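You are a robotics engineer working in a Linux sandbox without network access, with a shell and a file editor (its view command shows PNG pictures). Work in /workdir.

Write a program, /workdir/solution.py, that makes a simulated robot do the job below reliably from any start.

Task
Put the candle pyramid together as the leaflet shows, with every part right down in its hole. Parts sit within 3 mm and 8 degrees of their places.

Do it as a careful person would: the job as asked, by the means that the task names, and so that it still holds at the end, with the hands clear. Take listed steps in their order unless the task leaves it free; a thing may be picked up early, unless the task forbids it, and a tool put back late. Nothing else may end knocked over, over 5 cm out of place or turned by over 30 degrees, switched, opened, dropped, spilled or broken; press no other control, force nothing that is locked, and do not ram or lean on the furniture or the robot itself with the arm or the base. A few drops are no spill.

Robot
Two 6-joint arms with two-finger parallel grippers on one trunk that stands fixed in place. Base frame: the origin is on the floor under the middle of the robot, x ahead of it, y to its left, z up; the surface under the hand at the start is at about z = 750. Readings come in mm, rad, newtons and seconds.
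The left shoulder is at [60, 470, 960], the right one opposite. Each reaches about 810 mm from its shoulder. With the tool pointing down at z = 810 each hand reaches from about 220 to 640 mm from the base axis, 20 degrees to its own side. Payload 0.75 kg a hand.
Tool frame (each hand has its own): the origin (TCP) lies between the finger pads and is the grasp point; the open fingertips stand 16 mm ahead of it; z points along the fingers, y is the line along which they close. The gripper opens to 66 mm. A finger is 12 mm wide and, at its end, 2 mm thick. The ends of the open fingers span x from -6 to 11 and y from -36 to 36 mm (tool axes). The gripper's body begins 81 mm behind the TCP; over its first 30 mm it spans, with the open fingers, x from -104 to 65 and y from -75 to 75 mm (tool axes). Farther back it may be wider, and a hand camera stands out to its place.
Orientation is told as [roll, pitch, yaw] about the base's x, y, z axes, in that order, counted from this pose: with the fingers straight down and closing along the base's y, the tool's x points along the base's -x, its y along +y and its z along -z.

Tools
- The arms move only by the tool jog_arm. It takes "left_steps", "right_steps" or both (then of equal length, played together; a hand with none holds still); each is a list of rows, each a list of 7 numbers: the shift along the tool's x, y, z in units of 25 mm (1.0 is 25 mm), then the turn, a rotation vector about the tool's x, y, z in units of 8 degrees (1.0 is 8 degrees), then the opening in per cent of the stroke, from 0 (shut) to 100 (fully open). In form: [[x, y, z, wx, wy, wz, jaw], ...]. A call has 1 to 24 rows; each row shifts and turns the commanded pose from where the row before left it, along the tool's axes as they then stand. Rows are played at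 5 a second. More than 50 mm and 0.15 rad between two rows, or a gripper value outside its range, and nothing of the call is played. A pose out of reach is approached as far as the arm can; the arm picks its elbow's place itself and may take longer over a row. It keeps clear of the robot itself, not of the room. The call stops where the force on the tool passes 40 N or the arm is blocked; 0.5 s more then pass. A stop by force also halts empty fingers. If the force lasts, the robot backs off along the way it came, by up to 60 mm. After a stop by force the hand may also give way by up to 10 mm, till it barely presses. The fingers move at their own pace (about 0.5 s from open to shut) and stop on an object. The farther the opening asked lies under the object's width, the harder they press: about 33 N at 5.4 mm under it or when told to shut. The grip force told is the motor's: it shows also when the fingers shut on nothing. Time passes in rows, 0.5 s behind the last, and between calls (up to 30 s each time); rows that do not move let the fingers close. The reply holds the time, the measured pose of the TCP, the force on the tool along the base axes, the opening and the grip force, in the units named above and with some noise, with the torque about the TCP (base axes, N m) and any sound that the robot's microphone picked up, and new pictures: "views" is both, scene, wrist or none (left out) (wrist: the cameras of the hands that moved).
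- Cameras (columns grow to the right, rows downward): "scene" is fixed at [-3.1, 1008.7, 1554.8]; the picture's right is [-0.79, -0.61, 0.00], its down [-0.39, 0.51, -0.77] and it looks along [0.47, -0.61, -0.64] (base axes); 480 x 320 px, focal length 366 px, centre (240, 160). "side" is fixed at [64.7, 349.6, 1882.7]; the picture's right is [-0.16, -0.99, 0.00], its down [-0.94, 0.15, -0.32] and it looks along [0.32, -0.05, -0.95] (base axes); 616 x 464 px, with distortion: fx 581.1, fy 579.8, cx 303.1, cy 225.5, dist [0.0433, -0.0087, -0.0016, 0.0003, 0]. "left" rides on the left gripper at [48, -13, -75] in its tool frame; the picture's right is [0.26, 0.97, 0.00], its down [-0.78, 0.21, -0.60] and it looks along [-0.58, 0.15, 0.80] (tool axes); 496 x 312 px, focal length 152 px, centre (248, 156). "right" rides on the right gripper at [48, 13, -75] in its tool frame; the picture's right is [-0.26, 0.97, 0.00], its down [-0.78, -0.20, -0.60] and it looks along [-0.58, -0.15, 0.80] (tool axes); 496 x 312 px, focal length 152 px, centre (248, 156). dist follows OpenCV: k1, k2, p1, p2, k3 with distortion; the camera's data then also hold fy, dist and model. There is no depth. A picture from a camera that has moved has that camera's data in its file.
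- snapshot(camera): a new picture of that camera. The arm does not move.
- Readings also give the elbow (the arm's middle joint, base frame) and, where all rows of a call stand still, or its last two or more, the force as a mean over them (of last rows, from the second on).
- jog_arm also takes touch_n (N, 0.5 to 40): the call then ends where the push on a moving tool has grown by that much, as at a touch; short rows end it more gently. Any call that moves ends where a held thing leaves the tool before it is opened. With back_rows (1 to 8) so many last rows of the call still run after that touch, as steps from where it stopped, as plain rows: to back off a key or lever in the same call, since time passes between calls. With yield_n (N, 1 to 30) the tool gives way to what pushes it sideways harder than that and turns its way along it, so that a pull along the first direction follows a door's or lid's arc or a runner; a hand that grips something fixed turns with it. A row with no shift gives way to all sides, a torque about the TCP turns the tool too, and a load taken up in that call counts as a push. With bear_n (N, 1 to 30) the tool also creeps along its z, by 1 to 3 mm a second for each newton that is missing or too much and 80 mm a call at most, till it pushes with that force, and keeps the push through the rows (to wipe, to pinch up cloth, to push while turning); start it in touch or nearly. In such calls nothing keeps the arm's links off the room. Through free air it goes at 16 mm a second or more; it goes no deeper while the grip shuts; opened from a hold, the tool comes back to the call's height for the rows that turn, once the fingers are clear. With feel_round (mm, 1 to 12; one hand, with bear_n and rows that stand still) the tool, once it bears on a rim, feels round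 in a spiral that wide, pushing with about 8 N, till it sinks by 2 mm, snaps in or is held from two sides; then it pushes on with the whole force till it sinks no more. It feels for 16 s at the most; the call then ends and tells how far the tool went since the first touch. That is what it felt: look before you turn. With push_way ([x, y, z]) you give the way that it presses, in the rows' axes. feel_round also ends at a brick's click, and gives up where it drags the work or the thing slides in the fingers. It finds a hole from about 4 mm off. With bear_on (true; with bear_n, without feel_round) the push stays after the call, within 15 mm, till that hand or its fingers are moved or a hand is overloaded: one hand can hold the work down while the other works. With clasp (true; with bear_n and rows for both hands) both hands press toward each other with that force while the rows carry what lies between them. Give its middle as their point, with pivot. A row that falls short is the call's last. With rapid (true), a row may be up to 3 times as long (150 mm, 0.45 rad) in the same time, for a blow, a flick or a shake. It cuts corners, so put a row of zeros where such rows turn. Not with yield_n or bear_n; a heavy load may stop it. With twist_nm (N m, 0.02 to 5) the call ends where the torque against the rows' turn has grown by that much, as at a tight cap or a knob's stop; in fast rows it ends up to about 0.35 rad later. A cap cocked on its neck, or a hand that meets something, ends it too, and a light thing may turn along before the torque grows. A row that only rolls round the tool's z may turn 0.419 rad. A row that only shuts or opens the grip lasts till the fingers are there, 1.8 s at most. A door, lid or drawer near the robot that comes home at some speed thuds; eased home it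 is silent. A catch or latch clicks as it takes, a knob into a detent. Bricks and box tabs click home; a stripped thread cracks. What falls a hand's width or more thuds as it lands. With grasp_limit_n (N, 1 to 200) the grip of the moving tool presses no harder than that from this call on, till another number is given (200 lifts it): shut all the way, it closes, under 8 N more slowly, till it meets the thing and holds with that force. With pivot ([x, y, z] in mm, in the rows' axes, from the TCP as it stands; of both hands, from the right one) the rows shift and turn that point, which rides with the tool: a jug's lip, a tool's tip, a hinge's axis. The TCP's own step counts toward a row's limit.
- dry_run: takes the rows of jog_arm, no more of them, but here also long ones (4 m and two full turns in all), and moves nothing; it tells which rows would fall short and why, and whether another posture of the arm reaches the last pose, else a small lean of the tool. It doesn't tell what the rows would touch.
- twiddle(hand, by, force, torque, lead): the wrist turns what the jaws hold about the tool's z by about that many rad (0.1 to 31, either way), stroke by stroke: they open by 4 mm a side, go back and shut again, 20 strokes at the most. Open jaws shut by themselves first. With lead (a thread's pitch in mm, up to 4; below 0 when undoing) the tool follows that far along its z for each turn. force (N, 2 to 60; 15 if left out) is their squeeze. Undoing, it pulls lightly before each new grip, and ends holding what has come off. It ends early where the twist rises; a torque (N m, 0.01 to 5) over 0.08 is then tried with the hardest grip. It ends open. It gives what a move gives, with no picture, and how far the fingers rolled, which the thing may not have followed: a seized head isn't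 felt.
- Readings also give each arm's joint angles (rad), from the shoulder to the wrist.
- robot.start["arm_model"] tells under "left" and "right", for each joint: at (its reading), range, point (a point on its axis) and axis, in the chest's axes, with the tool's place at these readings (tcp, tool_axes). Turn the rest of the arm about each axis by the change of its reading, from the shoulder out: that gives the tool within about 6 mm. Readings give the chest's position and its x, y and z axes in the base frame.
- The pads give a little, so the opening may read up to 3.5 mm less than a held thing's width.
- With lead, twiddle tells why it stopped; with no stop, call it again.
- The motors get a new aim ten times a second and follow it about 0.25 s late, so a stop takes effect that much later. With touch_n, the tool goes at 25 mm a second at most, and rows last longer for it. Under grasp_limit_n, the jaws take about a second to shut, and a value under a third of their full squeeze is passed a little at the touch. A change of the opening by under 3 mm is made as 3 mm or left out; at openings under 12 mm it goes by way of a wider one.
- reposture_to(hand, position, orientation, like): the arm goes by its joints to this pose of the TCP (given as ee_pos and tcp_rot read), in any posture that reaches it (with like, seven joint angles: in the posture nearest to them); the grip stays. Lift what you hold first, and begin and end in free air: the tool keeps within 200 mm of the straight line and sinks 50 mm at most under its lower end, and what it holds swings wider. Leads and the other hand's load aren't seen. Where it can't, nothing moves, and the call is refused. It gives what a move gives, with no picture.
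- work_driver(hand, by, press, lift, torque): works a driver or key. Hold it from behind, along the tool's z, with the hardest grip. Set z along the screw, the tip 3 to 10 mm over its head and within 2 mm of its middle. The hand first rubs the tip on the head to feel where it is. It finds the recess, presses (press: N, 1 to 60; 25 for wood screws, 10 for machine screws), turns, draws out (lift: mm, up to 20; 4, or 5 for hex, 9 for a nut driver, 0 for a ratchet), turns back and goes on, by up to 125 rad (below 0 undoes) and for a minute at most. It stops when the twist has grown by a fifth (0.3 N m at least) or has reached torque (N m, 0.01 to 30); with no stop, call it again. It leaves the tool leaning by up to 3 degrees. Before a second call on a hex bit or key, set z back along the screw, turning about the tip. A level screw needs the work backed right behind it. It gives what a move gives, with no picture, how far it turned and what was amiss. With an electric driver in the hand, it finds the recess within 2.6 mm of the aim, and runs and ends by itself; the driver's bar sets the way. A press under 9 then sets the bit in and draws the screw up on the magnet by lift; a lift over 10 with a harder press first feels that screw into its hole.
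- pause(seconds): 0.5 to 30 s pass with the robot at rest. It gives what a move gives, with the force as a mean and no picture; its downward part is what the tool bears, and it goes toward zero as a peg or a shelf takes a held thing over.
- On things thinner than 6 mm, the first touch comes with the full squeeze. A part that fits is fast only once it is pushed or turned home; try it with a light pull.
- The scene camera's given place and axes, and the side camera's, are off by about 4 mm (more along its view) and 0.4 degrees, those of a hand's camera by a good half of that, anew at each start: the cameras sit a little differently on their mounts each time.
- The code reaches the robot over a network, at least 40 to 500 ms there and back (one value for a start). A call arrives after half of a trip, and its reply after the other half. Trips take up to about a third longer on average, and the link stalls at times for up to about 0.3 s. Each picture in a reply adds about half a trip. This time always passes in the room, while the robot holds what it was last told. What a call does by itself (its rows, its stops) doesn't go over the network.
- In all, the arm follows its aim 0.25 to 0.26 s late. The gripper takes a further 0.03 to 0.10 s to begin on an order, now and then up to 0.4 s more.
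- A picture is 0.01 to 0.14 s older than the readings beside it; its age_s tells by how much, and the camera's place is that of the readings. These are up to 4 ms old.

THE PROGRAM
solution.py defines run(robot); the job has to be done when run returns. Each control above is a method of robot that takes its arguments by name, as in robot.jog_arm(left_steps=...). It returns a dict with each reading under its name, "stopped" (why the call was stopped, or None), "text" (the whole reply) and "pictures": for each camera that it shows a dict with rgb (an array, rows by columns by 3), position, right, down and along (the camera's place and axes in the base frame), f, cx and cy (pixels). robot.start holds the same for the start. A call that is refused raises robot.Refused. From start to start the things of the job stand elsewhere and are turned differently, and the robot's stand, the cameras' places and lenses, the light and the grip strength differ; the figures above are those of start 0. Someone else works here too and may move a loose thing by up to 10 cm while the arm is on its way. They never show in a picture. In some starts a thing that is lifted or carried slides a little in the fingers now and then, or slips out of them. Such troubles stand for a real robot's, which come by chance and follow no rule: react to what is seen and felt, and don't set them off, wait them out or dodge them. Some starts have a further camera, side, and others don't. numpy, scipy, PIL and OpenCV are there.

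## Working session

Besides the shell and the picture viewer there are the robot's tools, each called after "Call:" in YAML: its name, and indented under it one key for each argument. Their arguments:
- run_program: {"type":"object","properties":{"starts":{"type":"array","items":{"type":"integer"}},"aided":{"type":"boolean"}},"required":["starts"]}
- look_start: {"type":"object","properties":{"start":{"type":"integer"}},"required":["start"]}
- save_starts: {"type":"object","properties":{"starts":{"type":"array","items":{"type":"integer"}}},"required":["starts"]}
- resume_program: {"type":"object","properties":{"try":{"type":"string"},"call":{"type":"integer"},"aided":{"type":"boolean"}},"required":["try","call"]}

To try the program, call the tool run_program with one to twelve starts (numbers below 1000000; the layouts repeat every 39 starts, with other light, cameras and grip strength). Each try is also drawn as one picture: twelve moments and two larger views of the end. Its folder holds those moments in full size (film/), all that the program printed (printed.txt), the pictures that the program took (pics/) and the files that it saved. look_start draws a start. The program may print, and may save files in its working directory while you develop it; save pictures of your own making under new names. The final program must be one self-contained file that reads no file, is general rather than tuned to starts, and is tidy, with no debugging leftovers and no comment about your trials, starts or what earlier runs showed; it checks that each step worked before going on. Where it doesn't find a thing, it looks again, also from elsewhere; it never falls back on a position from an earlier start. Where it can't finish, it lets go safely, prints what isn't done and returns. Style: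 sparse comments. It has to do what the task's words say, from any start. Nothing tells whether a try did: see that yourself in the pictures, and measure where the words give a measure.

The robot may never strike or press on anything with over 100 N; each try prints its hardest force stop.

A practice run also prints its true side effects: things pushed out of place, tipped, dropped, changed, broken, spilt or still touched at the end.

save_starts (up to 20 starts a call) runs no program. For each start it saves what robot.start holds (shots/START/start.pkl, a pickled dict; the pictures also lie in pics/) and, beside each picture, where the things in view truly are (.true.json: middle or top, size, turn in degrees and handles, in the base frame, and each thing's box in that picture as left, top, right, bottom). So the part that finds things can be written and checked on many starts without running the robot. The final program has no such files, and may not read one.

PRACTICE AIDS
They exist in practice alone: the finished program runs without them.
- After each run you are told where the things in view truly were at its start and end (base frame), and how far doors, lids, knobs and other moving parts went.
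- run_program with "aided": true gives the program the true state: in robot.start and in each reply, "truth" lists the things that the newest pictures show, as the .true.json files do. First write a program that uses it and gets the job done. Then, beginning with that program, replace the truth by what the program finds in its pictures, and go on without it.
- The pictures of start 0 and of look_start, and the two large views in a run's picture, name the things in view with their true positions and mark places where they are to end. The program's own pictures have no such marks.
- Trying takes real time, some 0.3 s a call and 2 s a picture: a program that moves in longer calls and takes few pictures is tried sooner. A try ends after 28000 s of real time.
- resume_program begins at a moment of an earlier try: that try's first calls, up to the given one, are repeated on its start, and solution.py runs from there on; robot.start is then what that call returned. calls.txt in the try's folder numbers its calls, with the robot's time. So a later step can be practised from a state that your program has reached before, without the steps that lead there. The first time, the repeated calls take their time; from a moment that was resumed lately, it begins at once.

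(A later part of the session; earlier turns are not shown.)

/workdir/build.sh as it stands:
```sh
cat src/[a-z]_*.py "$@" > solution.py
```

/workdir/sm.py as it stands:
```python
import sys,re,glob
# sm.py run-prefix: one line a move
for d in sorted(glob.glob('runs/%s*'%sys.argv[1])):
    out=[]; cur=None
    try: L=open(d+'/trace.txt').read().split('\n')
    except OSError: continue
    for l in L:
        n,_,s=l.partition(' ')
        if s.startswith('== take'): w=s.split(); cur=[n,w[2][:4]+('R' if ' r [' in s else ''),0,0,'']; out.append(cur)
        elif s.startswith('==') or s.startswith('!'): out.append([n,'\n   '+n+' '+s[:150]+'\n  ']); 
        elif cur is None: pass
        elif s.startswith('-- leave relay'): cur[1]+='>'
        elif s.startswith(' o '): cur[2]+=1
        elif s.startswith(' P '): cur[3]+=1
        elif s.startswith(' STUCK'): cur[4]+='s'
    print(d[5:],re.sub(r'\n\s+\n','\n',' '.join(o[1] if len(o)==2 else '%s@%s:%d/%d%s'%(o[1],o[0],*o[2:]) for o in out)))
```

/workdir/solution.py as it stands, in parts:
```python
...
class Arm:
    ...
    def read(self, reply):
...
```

Call:
run_program:
  starts: [300,313,314,316,317,318,320,321,322,323,325,329]
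  aided: true

```text
start 300: the program ran to its end; ended at 1836 s after 1184 calls; force stops 0; side effects: none; picture: runs/045_start300/film.png
truly, at the start (base frame, mm): snow disc middle [307.0, 172.0, 783.0], turned -151.0 degrees; wooden fir middle [436.0, 30.0, 794.0], turned -177.0 degrees; wooden snowman middle [343.0, 355.0, 793.0], turned 81.0 degrees; turned post middle [360.0, 410.0, 838.0], turned -90.0 degrees; pyramid candle middle [360.0, -5.0, 797.0], turned -90.0 degrees; turned post middle [440.0, 410.0, 838.0], turned -90.0 degrees; pyramid candle middle [440.0, -5.0, 797.0], turned -90.0 degrees; turned post middle [520.0, 410.0, 838.0], turned -90.0 degrees; pyramid candle middle [520.0, -5.0, 797.0], turned -90.0 degrees; turned post middle [600.0, 410.0, 838.0], turned -90.0 degrees; pyramid candle middle [600.0, -5.0, 797.0], turned -90.0 degrees; cross frame middle [629.0, 523.0, 767.0], turned 112.0 degrees; hub shaft middle [564.0, 84.0, 795.0], turned -38.0 degrees; wooden vane middle [302.0, 498.0, 767.0], turned -61.0 degrees; wooden vane middle [430.0, 544.0, 777.0], turned 90.0 degrees; wooden vane middle [340.0, -125.0, 777.0], turned -90.0 degrees
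truly, at the end (base frame, mm): snow disc middle [488.0, 242.0, 793.0], turned 170.0 degrees; wooden fir middle [521.0, 236.0, 821.0], turned -153.0 degrees; wooden snowman middle [455.0, 248.0, 820.0], turned -39.0 degrees; turned post middle [441.0, 292.0, 838.0], turned -101.0 degrees; pyramid candle middle [571.0, 239.0, 819.0], turned -81.0 degrees; turned post middle [534.0, 192.0, 838.0], turned -110.0 degrees; pyramid candle middle [485.0, 159.0, 819.0], turned 17.0 degrees; turned post middle [538.0, 288.0, 838.0], turned -101.0 degrees; pyramid candle middle [491.0, 325.0, 819.0], turned -123.0 degrees; turned post middle [438.0, 196.0, 838.0], turned -111.0 degrees; pyramid candle middle [405.0, 245.0, 819.0], turned -13.0 degrees; cross frame middle [487.0, 242.0, 897.0], turned 88.0 degrees; hub shaft middle [488.0, 242.0, 887.0], turned -68.0 degrees; wooden vane middle [417.0, 252.0, 946.0], turned 172.0 degrees; wooden vane middle [559.0, 232.0, 946.0], turned -8.0 degrees; wooden vane middle [514.0, 176.0, 946.0], turned -68.0 degrees
trouble: the fir is not right down
the pyramid is complete

start 313: the program ran to its end; ended at 2438 s after 1516 calls; force stops 0; side effects: none; picture: runs/045_start313/film.png
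truly, at the start (base frame, mm): snow disc middle [355.0, 105.0, 787.0], turned -90.0 degrees; wooden fir middle [479.0, 568.0, 794.0], turned 109.0 degrees; wooden snowman middle [320.0, 307.0, 793.0], turned 164.0 degrees; turned post middle [360.0, 410.0, 838.0], turned -90.0 degrees; pyramid candle middle [360.0, -5.0, 797.0], turned -90.0 degrees; turned post middle [440.0, 410.0, 838.0], turned -90.0 degrees; pyramid candle middle [440.0, -5.0, 797.0], turned -90.0 degrees; turned post middle [520.0, 410.0, 838.0], turned -90.0 degrees; pyramid candle middle [520.0, -5.0, 797.0], turned -90.0 degrees; turned post middle [600.0, 410.0, 838.0], turned -90.0 degrees; pyramid candle middle [600.0, -5.0, 797.0], turned -90.0 degrees; cross frame middle [593.0, 588.0, 767.0], turned -81.0 degrees; hub shaft middle [532.0, 89.0, 795.0], turned -86.0 degrees; wooden vane middle [340.0, 544.0, 777.0], turned 90.0 degrees; wooden vane middle [430.0, 545.0, 777.0], turned 90.0 degrees; wooden vane middle [340.0, -125.0, 777.0], turned -90.0 degrees
truly, at the end (base frame, mm): snow disc middle [496.0, 247.0, 793.0], turned -71.0 degrees; wooden fir middle [507.0, 215.0, 821.0], turned 68.0 degrees; wooden snowman middle [485.0, 279.0, 820.0], turned 174.0 degrees; turned post middle [546.0, 293.0, 838.0], turned -100.0 degrees; pyramid candle middle [580.0, 244.0, 819.0], turned -80.0 degrees; turned post middle [543.0, 198.0, 838.0], turned -114.0 degrees; pyramid candle middle [494.0, 164.0, 819.0], turned 18.0 degrees; turned post middle [447.0, 201.0, 838.0], turned -112.0 degrees; pyramid candle middle [500.0, 330.0, 819.0], turned -132.0 degrees; turned post middle [450.0, 297.0, 838.0], turned -100.0 degrees; pyramid candle middle [414.0, 250.0, 819.0], turned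 58.0 degrees; cross frame middle [497.0, 247.0, 897.0], turned -92.0 degrees; hub shaft middle [497.0, 248.0, 887.0], turned 122.0 degrees; wooden vane middle [535.0, 187.0, 946.0], turned -58.0 degrees; wooden vane middle [425.0, 245.0, 946.0], turned -178.0 degrees; wooden vane middle [530.0, 311.0, 946.0], turned 62.0 degrees
the pyramid is complete

start 314: the program ran to its end; ended at 1706 s after 1226 calls; force stops 0; side effects: none; picture: runs/045_start314/film.png
truly, at the start (base frame, mm): snow disc middle [305.0, 184.0, 783.0], turned -130.0 degrees; wooden fir middle [321.0, 533.0, 794.0], turned 23.0 degrees; wooden snowman middle [378.0, 430.0, 793.0], turned -171.0 degrees; turned post middle [360.0, 510.0, 838.0], turned -90.0 degrees; pyramid candle middle [360.0, 95.0, 797.0], turned -90.0 degrees; turned post middle [440.0, 510.0, 838.0], turned -90.0 degrees; pyramid candle middle [440.0, 95.0, 797.0], turned -90.0 degrees; turned post middle [520.0, 510.0, 838.0], turned -90.0 degrees; pyramid candle middle [520.0, 95.0, 797.0], turned -90.0 degrees; turned post middle [600.0, 510.0, 838.0], turned -90.0 degrees; pyramid candle middle [600.0, 95.0, 797.0], turned -90.0 degrees; cross frame middle [543.0, 700.0, 767.0], turned 178.0 degrees; hub shaft middle [589.0, 164.0, 848.0], turned -90.0 degrees; wooden vane middle [340.0, 644.0, 777.0], turned 90.0 degrees; wooden vane middle [430.0, 645.0, 777.0], turned 90.0 degrees; wooden vane middle [328.0, -25.0, 768.0], turned 20.0 degrees
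truly, at the end (base frame, mm): snow disc middle [508.0, 349.0, 793.0], turned -166.0 degrees; wooden fir middle [541.0, 357.0, 821.0], turned 42.0 degrees; wooden snowman middle [475.0, 340.0, 820.0], turned 134.0 degrees; turned post middle [557.0, 301.0, 838.0], turned -120.0 degrees; pyramid candle middle [591.0, 350.0, 819.0], turned -89.0 degrees; turned post middle [555.0, 397.0, 838.0], turned -109.0 degrees; pyramid candle middle [510.0, 266.0, 819.0], turned 21.0 degrees; turned post middle [459.0, 396.0, 838.0], turned -100.0 degrees; pyramid candle middle [506.0, 432.0, 819.0], turned -158.0 degrees; turned post middle [461.0, 300.0, 838.0], turned -122.0 degrees; pyramid candle middle [425.0, 348.0, 819.0], turned -49.0 degrees; cross frame middle [508.0, 349.0, 897.0], turned 91.0 degrees; hub shaft middle [508.0, 349.0, 887.0], turned -88.0 degrees; wooden vane middle [447.0, 310.0, 946.0], turned -148.0 degrees; wooden vane middle [568.0, 387.0, 946.0], turned 32.0 degrees; wooden vane middle [444.0, 382.0, 946.0], turned 152.0 degrees
trouble: the hub shaft is not where it was
the pyramid is complete

start 316: the program ran to its end; ended at 2026 s after 1432 calls; force stops 0; side effects: none; picture: runs/045_start316/film.png
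truly, at the start (base frame, mm): snow disc middle [355.0, 105.0, 787.0], turned -90.0 degrees; wooden fir middle [325.0, 350.0, 794.0], turned -106.0 degrees; wooden snowman middle [377.0, 338.0, 793.0], turned -43.0 degrees; turned post middle [360.0, 410.0, 838.0], turned -90.0 degrees; pyramid candle middle [360.0, -5.0, 797.0], turned -90.0 degrees; turned post middle [440.0, 410.0, 838.0], turned -90.0 degrees; pyramid candle middle [440.0, -5.0, 797.0], turned -90.0 degrees; turned post middle [520.0, 410.0, 838.0], turned -90.0 degrees; pyramid candle middle [520.0, -5.0, 797.0], turned -90.0 degrees; turned post middle [600.0, 410.0, 838.0], turned -90.0 degrees; pyramid candle middle [600.0, -5.0, 797.0], turned -90.0 degrees; cross frame middle [597.0, 590.0, 767.0], turned -126.0 degrees; hub shaft middle [452.0, 79.0, 795.0], turned 2.0 degrees; wooden vane middle [340.0, 544.0, 777.0], turned 90.0 degrees; wooden vane middle [430.0, 544.0, 777.0], turned 90.0 degrees; wooden vane middle [340.0, -125.0, 777.0], turned -90.0 degrees
truly, at the end (base frame, mm): snow disc middle [497.0, 238.0, 793.0], turned -70.0 degrees; wooden fir middle [509.0, 206.0, 821.0], turned 167.0 degrees; wooden snowman middle [485.0, 270.0, 820.0], turned 176.0 degrees; turned post middle [450.0, 286.0, 838.0], turned -103.0 degrees; pyramid candle middle [580.0, 238.0, 819.0], turned -80.0 degrees; turned post middle [545.0, 190.0, 838.0], turned -96.0 degrees; pyramid candle middle [497.0, 155.0, 819.0], turned 50.0 degrees; turned post middle [546.0, 286.0, 838.0], turned -100.0 degrees; pyramid candle middle [498.0, 321.0, 819.0], turned -101.0 degrees; turned post middle [449.0, 190.0, 838.0], turned -105.0 degrees; pyramid candle middle [415.0, 238.0, 819.0], turned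 -10.0 degrees; cross frame middle [497.0, 238.0, 897.0], turned -180.0 degrees; hub shaft middle [497.0, 239.0, 887.0], turned 96.0 degrees; wooden vane middle [431.0, 267.0, 946.0], turned 156.0 degrees; wooden vane middle [562.0, 210.0, 946.0], turned -24.0 degrees; wooden vane middle [505.0, 168.0, 946.0], turned -84.0 degrees
the pyramid is complete

start 317: the program ran to its end; ended at 2007 s after 1279 calls; force stops 0; side effects: none; picture: runs/045_start317/film.png
truly, at the start (base frame, mm): snow disc middle [336.0, 162.0, 785.0], turned -72.0 degrees; wooden fir middle [296.0, -4.0, 794.0], turned -113.0 degrees; wooden snowman middle [494.0, 75.0, 793.0], turned -169.0 degrees; turned post middle [360.0, 410.0, 838.0], turned -90.0 degrees; pyramid candle middle [360.0, -5.0, 797.0], turned -90.0 degrees; turned post middle [440.0, 410.0, 838.0], turned -90.0 degrees; pyramid candle middle [440.0, -5.0, 797.0], turned -90.0 degrees; turned post middle [520.0, 410.0, 838.0], turned -90.0 degrees; pyramid candle middle [520.0, -5.0, 797.0], turned -90.0 degrees; turned post middle [600.0, 410.0, 838.0], turned -90.0 degrees; pyramid candle middle [600.0, -5.0, 797.0], turned -90.0 degrees; cross frame middle [591.0, 591.0, 767.0], turned -108.0 degrees; hub shaft middle [589.0, 64.0, 848.0], turned -90.0 degrees; wooden vane middle [340.0, 544.0, 777.0], turned 90.0 degrees; wooden vane middle [430.0, 545.0, 777.0], turned 90.0 degrees; wooden vane middle [340.0, -125.0, 777.0], turned -90.0 degrees
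truly, at the end (base frame, mm): snow disc middle [500.0, 235.0, 793.0], turned -96.0 degrees; wooden fir middle [496.0, 201.0, 821.0], turned -95.0 degrees; wooden snowman middle [503.0, 268.0, 820.0], turned -174.0 degrees; turned post middle [452.0, 186.0, 838.0], turned -101.0 degrees; pyramid candle middle [583.0, 234.0, 819.0], turned -79.0 degrees; turned post middle [548.0, 186.0, 838.0], turned -111.0 degrees; pyramid candle middle [500.0, 151.0, 819.0], turned 20.0 degrees; turned post middle [548.0, 282.0, 838.0], turned -105.0 degrees; pyramid candle middle [500.0, 317.0, 819.0], turned -129.0 degrees; turned post middle [452.0, 282.0, 838.0], turned -105.0 degrees; pyramid candle middle [417.0, 234.0, 819.0], turned -100.0 degrees; cross frame middle [500.0, 234.0, 897.0], turned -90.0 degrees; hub shaft middle [500.0, 234.0, 887.0], turned -84.0 degrees; wooden vane middle [507.0, 163.0, 946.0], turned -84.0 degrees; wooden vane middle [435.0, 264.0, 946.0], turned 156.0 degrees; wooden vane middle [558.0, 276.0, 946.0], turned 36.0 degrees
the pyramid is complete

start 318: the program ran to its end; ended at 2078 s after 1317 calls; force stops 0; side effects: none; picture: runs/045_start318/film.png
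truly, at the start (base frame, mm): snow disc middle [347.0, 128.0, 787.0], turned 179.0 degrees; wooden fir middle [425.0, 45.0, 794.0], turned -29.0 degrees; wooden snowman middle [302.0, -34.0, 793.0], turned 138.0 degrees; turned post middle [360.0, 410.0, 838.0], turned -90.0 degrees; pyramid candle middle [360.0, -5.0, 797.0], turned -90.0 degrees; turned post middle [440.0, 410.0, 838.0], turned -90.0 degrees; pyramid candle middle [440.0, -5.0, 797.0], turned -90.0 degrees; turned post middle [520.0, 410.0, 838.0], turned -90.0 degrees; pyramid candle middle [520.0, -5.0, 797.0], turned -90.0 degrees; turned post middle [600.0, 410.0, 838.0], turned -90.0 degrees; pyramid candle middle [600.0, -5.0, 797.0], turned -90.0 degrees; cross frame middle [616.0, 525.0, 767.0], turned -176.0 degrees; hub shaft middle [589.0, 64.0, 848.0], turned -90.0 degrees; wooden vane middle [340.0, 544.0, 777.0], turned 90.0 degrees; wooden vane middle [430.0, 545.0, 777.0], turned 90.0 degrees; wooden vane middle [340.0, -125.0, 777.0], turned -90.0 degrees
truly, at the end (base frame, mm): snow disc middle [498.0, 248.0, 793.0], turned -159.0 degrees; wooden fir middle [529.0, 260.0, 821.0], turned -5.0 degrees; wooden snowman middle [466.0, 236.0, 820.0], turned 177.0 degrees; turned post middle [448.0, 202.0, 838.0], turned -113.0 degrees; pyramid candle middle [581.0, 246.0, 819.0], turned -79.0 degrees; turned post middle [545.0, 199.0, 838.0], turned -107.0 degrees; pyramid candle middle [495.0, 165.0, 819.0], turned 8.0 degrees; turned post middle [547.0, 295.0, 838.0], turned -98.0 degrees; pyramid candle middle [500.0, 331.0, 819.0], turned -131.0 degrees; turned post middle [451.0, 298.0, 838.0], turned -97.0 degrees; pyramid candle middle [415.0, 251.0, 819.0], turned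 -103.0 degrees; cross frame middle [498.0, 248.0, 897.0], turned 178.0 degrees; hub shaft middle [497.0, 248.0, 887.0], turned -86.0 degrees; wooden vane middle [502.0, 177.0, 946.0], turned -86.0 degrees; wooden vane middle [433.0, 280.0, 946.0], turned 154.0 degrees; wooden vane middle [557.0, 288.0, 946.0], turned 34.0 degrees
the pyramid is complete

start 320: the program ran to its end; ended at 1938 s after 1344 calls; force stops 0; side effects: none; picture: runs/045_start320/film.png
truly, at the start (base frame, mm): snow disc middle [310.0, 130.0, 783.0], turned 27.0 degrees; wooden fir middle [454.0, 372.0, 794.0], turned -114.0 degrees; wooden snowman middle [384.0, 305.0, 793.0], turned 34.0 degrees; turned post middle [360.0, 410.0, 838.0], turned -90.0 degrees; pyramid candle middle [360.0, -5.0, 797.0], turned -90.0 degrees; turned post middle [440.0, 410.0, 838.0], turned -90.0 degrees; pyramid candle middle [440.0, -5.0, 797.0], turned -90.0 degrees; turned post middle [520.0, 410.0, 838.0], turned -90.0 degrees; pyramid candle middle [520.0, -5.0, 797.0], turned -90.0 degrees; turned post middle [600.0, 410.0, 838.0], turned -90.0 degrees; pyramid candle middle [600.0, -5.0, 797.0], turned -90.0 degrees; cross frame middle [622.0, 540.0, 767.0], turned -4.0 degrees; hub shaft middle [562.0, 58.0, 795.0], turned -94.0 degrees; wooden vane middle [301.0, 465.0, 764.0], turned -76.0 degrees; wooden vane middle [430.0, 544.0, 777.0], turned 90.0 degrees; wooden vane middle [340.0, -125.0, 777.0], turned -90.0 degrees
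truly, at the end (base frame, mm): snow disc middle [499.0, 253.0, 793.0], turned 0.0 degrees; wooden fir middle [533.0, 253.0, 821.0], turned 172.0 degrees; wooden snowman middle [465.0, 253.0, 820.0], turned 28.0 degrees; turned post middle [449.0, 300.0, 838.0], turned -95.0 degrees; pyramid candle middle [582.0, 257.0, 819.0], turned -77.0 degrees; turned post middle [453.0, 204.0, 838.0], turned -105.0 degrees; pyramid candle middle [503.0, 171.0, 819.0], turned 22.0 degrees; turned post middle [545.0, 304.0, 838.0], turned -96.0 degrees; pyramid candle middle [496.0, 337.0, 819.0], turned -127.0 degrees; turned post middle [549.0, 207.0, 838.0], turned -105.0 degrees; pyramid candle middle [416.0, 250.0, 819.0], turned -99.0 degrees; cross frame middle [499.0, 254.0, 897.0], turned 2.0 degrees; hub shaft middle [499.0, 253.0, 887.0], turned 20.0 degrees; wooden vane middle [512.0, 323.0, 946.0], turned 80.0 degrees; wooden vane middle [554.0, 207.0, 946.0], turned -41.0 degrees; wooden vane middle [432.0, 230.0, 946.0], turned -160.0 degrees
the pyramid is complete

start 321: the program ran to its end; ended at 1944 s after 1308 calls; force stops 0; side effects: none; picture: runs/045_start321/film.png
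truly, at the start (base frame, mm): snow disc middle [341.0, 106.0, 782.0], turned 64.0 degrees; wooden fir middle [364.0, 423.0, 794.0], turned 37.0 degrees; wooden snowman middle [383.0, 304.0, 793.0], turned -91.0 degrees; turned post middle [410.0, 410.0, 838.0], turned -90.0 degrees; pyramid candle middle [410.0, -5.0, 797.0], turned -90.0 degrees; turned post middle [490.0, 410.0, 838.0], turned -90.0 degrees; pyramid candle middle [490.0, -5.0, 797.0], turned -90.0 degrees; turned post middle [570.0, 410.0, 838.0], turned -90.0 degrees; pyramid candle middle [570.0, -5.0, 797.0], turned -90.0 degrees; turned post middle [650.0, 410.0, 838.0], turned -90.0 degrees; pyramid candle middle [650.0, -5.0, 797.0], turned -90.0 degrees; cross frame middle [671.0, 567.0, 767.0], turned 89.0 degrees; hub shaft middle [524.0, 69.0, 795.0], turned -179.0 degrees; wooden vane middle [390.0, 544.0, 777.0], turned 90.0 degrees; wooden vane middle [480.0, 545.0, 777.0], turned 90.0 degrees; wooden vane middle [374.0, -142.0, 764.0], turned -34.0 degrees
truly, at the end (base frame, mm): snow disc middle [547.0, 246.0, 793.0], turned 172.0 degrees; wooden fir middle [581.0, 242.0, 821.0], turned 66.0 degrees; wooden snowman middle [513.0, 250.0, 820.0], turned -85.0 degrees; turned post middle [596.0, 199.0, 838.0], turned -107.0 degrees; pyramid candle middle [549.0, 163.0, 819.0], turned 62.0 degrees; turned post middle [595.0, 295.0, 838.0], turned -97.0 degrees; pyramid candle middle [631.0, 247.0, 819.0], turned 151.0 degrees; turned post middle [501.0, 197.0, 838.0], turned -107.0 degrees; pyramid candle middle [546.0, 329.0, 819.0], turned -150.0 degrees; turned post middle [499.0, 293.0, 838.0], turned -97.0 degrees; pyramid candle middle [465.0, 244.0, 819.0], turned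 -37.0 degrees; cross frame middle [548.0, 246.0, 897.0], turned 1.0 degrees; hub shaft middle [547.0, 246.0, 887.0], turned 57.0 degrees; wooden vane middle [618.0, 243.0, 946.0], turned -3.0 degrees; wooden vane middle [476.0, 249.0, 946.0], turned 177.0 degrees; wooden vane middle [586.0, 306.0, 946.0], turned 57.0 degrees
the pyramid is complete

start 322: the program ran to its end; ended at 2174 s after 1215 calls; force stops 0; side effects: none; picture: runs/045_start322/film.png
truly, at the start (base frame, mm): snow disc middle [355.0, 105.0, 787.0], turned -90.0 degrees; wooden fir middle [522.0, 466.0, 794.0], turned 30.0 degrees; wooden snowman middle [324.0, 191.0, 793.0], turned 8.0 degrees; turned post middle [360.0, 410.0, 838.0], turned -90.0 degrees; pyramid candle middle [360.0, -5.0, 797.0], turned -90.0 degrees; turned post middle [440.0, 410.0, 838.0], turned -90.0 degrees; pyramid candle middle [440.0, -5.0, 797.0], turned -90.0 degrees; turned post middle [520.0, 410.0, 838.0], turned -90.0 degrees; pyramid candle middle [520.0, -5.0, 797.0], turned -90.0 degrees; turned post middle [600.0, 410.0, 838.0], turned -90.0 degrees; pyramid candle middle [600.0, -5.0, 797.0], turned -90.0 degrees; cross frame middle [523.0, 578.0, 767.0], turned -22.0 degrees; hub shaft middle [486.0, 71.0, 795.0], turned 57.0 degrees; wooden vane middle [340.0, 544.0, 777.0], turned 90.0 degrees; wooden vane middle [320.0, 338.0, 764.0], turned -15.0 degrees; wooden vane middle [340.0, -125.0, 777.0], turned -90.0 degrees
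truly, at the end (base frame, mm): snow disc middle [503.0, 248.0, 793.0], turned -67.0 degrees; wooden fir middle [517.0, 217.0, 821.0], turned 47.0 degrees; wooden snowman middle [490.0, 280.0, 820.0], turned 23.0 degrees; turned post middle [456.0, 200.0, 838.0], turned -102.0 degrees; pyramid candle middle [586.0, 248.0, 819.0], turned -79.0 degrees; turned post middle [552.0, 296.0, 838.0], turned -102.0 degrees; pyramid candle middle [504.0, 165.0, 819.0], turned 20.0 degrees; turned post middle [552.0, 200.0, 838.0], turned -108.0 degrees; pyramid candle middle [504.0, 331.0, 819.0], turned -100.0 degrees; turned post middle [456.0, 296.0, 838.0], turned -104.0 degrees; pyramid candle middle [421.0, 248.0, 819.0], turned -10.0 degrees; cross frame middle [503.0, 248.0, 897.0], turned 0.0 degrees; hub shaft middle [503.0, 249.0, 887.0], turned 40.0 degrees; wooden vane middle [557.0, 295.0, 946.0], turned 40.0 degrees; wooden vane middle [570.0, 224.0, 946.0], turned -20.0 degrees; wooden vane middle [449.0, 202.0, 946.0], turned -140.0 degrees
trouble: the grip on the hub shaft is wrong
the pyramid is complete

start 323: the program ran to its end; ended at 1973 s after 1255 calls; force stops 0; side effects: none; picture: runs/045_start323/film.png
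truly, at the start (base frame, mm): snow disc middle [320.0, 198.0, 785.0], turned 14.0 degrees; wooden fir middle [504.0, 599.0, 794.0], turned 85.0 degrees; wooden snowman middle [387.0, 382.0, 793.0], turned -103.0 degrees; turned post middle [360.0, 460.0, 838.0], turned -90.0 degrees; pyramid candle middle [360.0, 45.0, 797.0], turned -90.0 degrees; turned post middle [440.0, 460.0, 838.0], turned -90.0 degrees; pyramid candle middle [440.0, 45.0, 797.0], turned -90.0 degrees; turned post middle [520.0, 460.0, 838.0], turned -90.0 degrees; pyramid candle middle [520.0, 45.0, 797.0], turned -90.0 degrees; turned post middle [600.0, 460.0, 838.0], turned -90.0 degrees; pyramid candle middle [600.0, 45.0, 797.0], turned -90.0 degrees; cross frame middle [627.0, 630.0, 767.0], turned 47.0 degrees; hub shaft middle [504.0, 115.0, 795.0], turned -157.0 degrees; wooden vane middle [340.0, 594.0, 777.0], turned 90.0 degrees; wooden vane middle [430.0, 595.0, 777.0], turned 90.0 degrees; wooden vane middle [340.0, -75.0, 777.0], turned -90.0 degrees
truly, at the end (base frame, mm): snow disc middle [509.0, 293.0, 793.0], turned -107.0 degrees; wooden fir middle [499.0, 260.0, 821.0], turned 18.0 degrees; wooden snowman middle [518.0, 325.0, 820.0], turned 106.0 degrees; turned post middle [460.0, 341.0, 838.0], turned -110.0 degrees; pyramid candle middle [509.0, 210.0, 819.0], turned 41.0 degrees; turned post middle [461.0, 245.0, 838.0], turned -119.0 degrees; pyramid candle middle [591.0, 293.0, 819.0], turned -90.0 degrees; turned post middle [556.0, 341.0, 838.0], turned -101.0 degrees; pyramid candle middle [508.0, 376.0, 819.0], turned -130.0 degrees; turned post middle [557.0, 245.0, 838.0], turned -110.0 degrees; pyramid candle middle [425.0, 293.0, 819.0], turned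 19.0 degrees; cross frame middle [508.0, 293.0, 897.0], turned 0.0 degrees; hub shaft middle [509.0, 294.0, 887.0], turned 89.0 degrees; wooden vane middle [507.0, 222.0, 946.0], turned -91.0 degrees; wooden vane middle [448.0, 330.0, 946.0], turned 149.0 degrees; wooden vane middle [570.0, 257.0, 946.0], turned -31.0 degrees
trouble: the hub shaft is not where it was
trouble: the hub shaft is not where it was
the pyramid is complete

start 325: the program ran to its end; ended at 2175 s after 1560 calls; force stops 0; side effects: none; picture: runs/045_start325/film.png
truly, at the start (base frame, mm): snow disc middle [317.0, 102.0, 784.0], turned -175.0 degrees; wooden fir middle [441.0, 94.0, 794.0], turned 66.0 degrees; wooden snowman middle [303.0, 220.0, 793.0], turned -118.0 degrees; turned post middle [360.0, 410.0, 838.0], turned -90.0 degrees; pyramid candle middle [360.0, -5.0, 797.0], turned -90.0 degrees; turned post middle [440.0, 410.0, 838.0], turned -90.0 degrees; pyramid candle middle [440.0, -5.0, 797.0], turned -90.0 degrees; turned post middle [520.0, 410.0, 838.0], turned -90.0 degrees; pyramid candle middle [520.0, -5.0, 797.0], turned -90.0 degrees; turned post middle [600.0, 410.0, 838.0], turned -90.0 degrees; pyramid candle middle [600.0, -5.0, 797.0], turned -90.0 degrees; cross frame middle [544.0, 563.0, 767.0], turned 73.0 degrees; hub shaft middle [535.0, 62.0, 795.0], turned -70.0 degrees; wooden vane middle [340.0, 544.0, 777.0], turned 90.0 degrees; wooden vane middle [430.0, 545.0, 777.0], turned 90.0 degrees; wooden vane middle [340.0, -125.0, 777.0], turned -90.0 degrees
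truly, at the end (base frame, mm): snow disc middle [496.0, 239.0, 793.0], turned -96.0 degrees; wooden fir middle [492.0, 205.0, 821.0], turned 65.0 degrees; wooden snowman middle [500.0, 272.0, 820.0], turned -96.0 degrees; turned post middle [545.0, 192.0, 838.0], turned -102.0 degrees; pyramid candle middle [579.0, 240.0, 819.0], turned -179.0 degrees; turned post middle [544.0, 288.0, 838.0], turned -103.0 degrees; pyramid candle middle [498.0, 156.0, 819.0], turned 20.0 degrees; turned post middle [450.0, 190.0, 838.0], turned -100.0 degrees; pyramid candle middle [495.0, 322.0, 819.0], turned -110.0 degrees; turned post middle [448.0, 286.0, 838.0], turned -101.0 degrees; pyramid candle middle [414.0, 237.0, 819.0], turned 22.0 degrees; cross frame middle [497.0, 239.0, 897.0], turned 91.0 degrees; hub shaft middle [496.0, 239.0, 887.0], turned -53.0 degrees; wooden vane middle [453.0, 296.0, 946.0], turned 127.0 degrees; wooden vane middle [468.0, 173.0, 946.0], turned -113.0 degrees; wooden vane middle [567.0, 248.0, 946.0], turned 7.0 degrees
trouble: the hub shaft is not where it was
trouble: the hub shaft is not where it was
trouble: the hub shaft is not where it was
trouble: the vane hangs badly in the hand
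the pyramid is complete

start 329: the program ran to its end; ended at 2123 s after 1339 calls; force stops 0; side effects: none; picture: runs/045_start329/film.png
truly, at the start (base frame, mm): snow disc middle [295.0, 127.0, 783.0], turned 103.0 degrees; wooden fir middle [308.0, 438.0, 794.0], turned 149.0 degrees; wooden snowman middle [359.0, 324.0, 793.0], turned 178.0 degrees; turned post middle [360.0, 410.0, 838.0], turned -90.0 degrees; pyramid candle middle [360.0, -5.0, 797.0], turned -90.0 degrees; turned post middle [440.0, 410.0, 838.0], turned -90.0 degrees; pyramid candle middle [440.0, -5.0, 797.0], turned -90.0 degrees; turned post middle [520.0, 410.0, 838.0], turned -90.0 degrees; pyramid candle middle [520.0, -5.0, 797.0], turned -90.0 degrees; turned post middle [600.0, 410.0, 838.0], turned -90.0 degrees; pyramid candle middle [600.0, -5.0, 797.0], turned -90.0 degrees; cross frame middle [571.0, 597.0, 767.0], turned -22.0 degrees; hub shaft middle [544.0, 57.0, 795.0], turned -178.0 degrees; wooden vane middle [340.0, 544.0, 777.0], turned 90.0 degrees; wooden vane middle [430.0, 545.0, 777.0], turned 90.0 degrees; wooden vane middle [340.0, -125.0, 777.0], turned -90.0 degrees
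truly, at the end (base frame, mm): snow disc middle [508.0, 243.0, 793.0], turned -129.0 degrees; wooden fir middle [529.0, 270.0, 821.0], turned -131.0 degrees; wooden snowman middle [487.0, 217.0, 820.0], turned 31.0 degrees; turned post middle [459.0, 290.0, 838.0], turned -115.0 degrees; pyramid candle middle [591.0, 245.0, 819.0], turned -79.0 degrees; turned post middle [557.0, 196.0, 838.0], turned -109.0 degrees; pyramid candle middle [509.0, 160.0, 819.0], turned 21.0 degrees; turned post middle [555.0, 292.0, 838.0], turned -115.0 degrees; pyramid candle middle [506.0, 326.0, 819.0], turned -129.0 degrees; turned post middle [461.0, 194.0, 838.0], turned -114.0 degrees; pyramid candle middle [425.0, 242.0, 819.0], turned -98.0 degrees; cross frame middle [507.0, 243.0, 897.0], turned -89.0 degrees; hub shaft middle [508.0, 243.0, 887.0], turned 124.0 degrees; wooden vane middle [579.0, 248.0, 946.0], turned 4.0 degrees; wooden vane middle [437.0, 237.0, 946.0], turned -176.0 degrees; wooden vane middle [548.0, 184.0, 946.0], turned -56.0 degrees
the pyramid is complete
```

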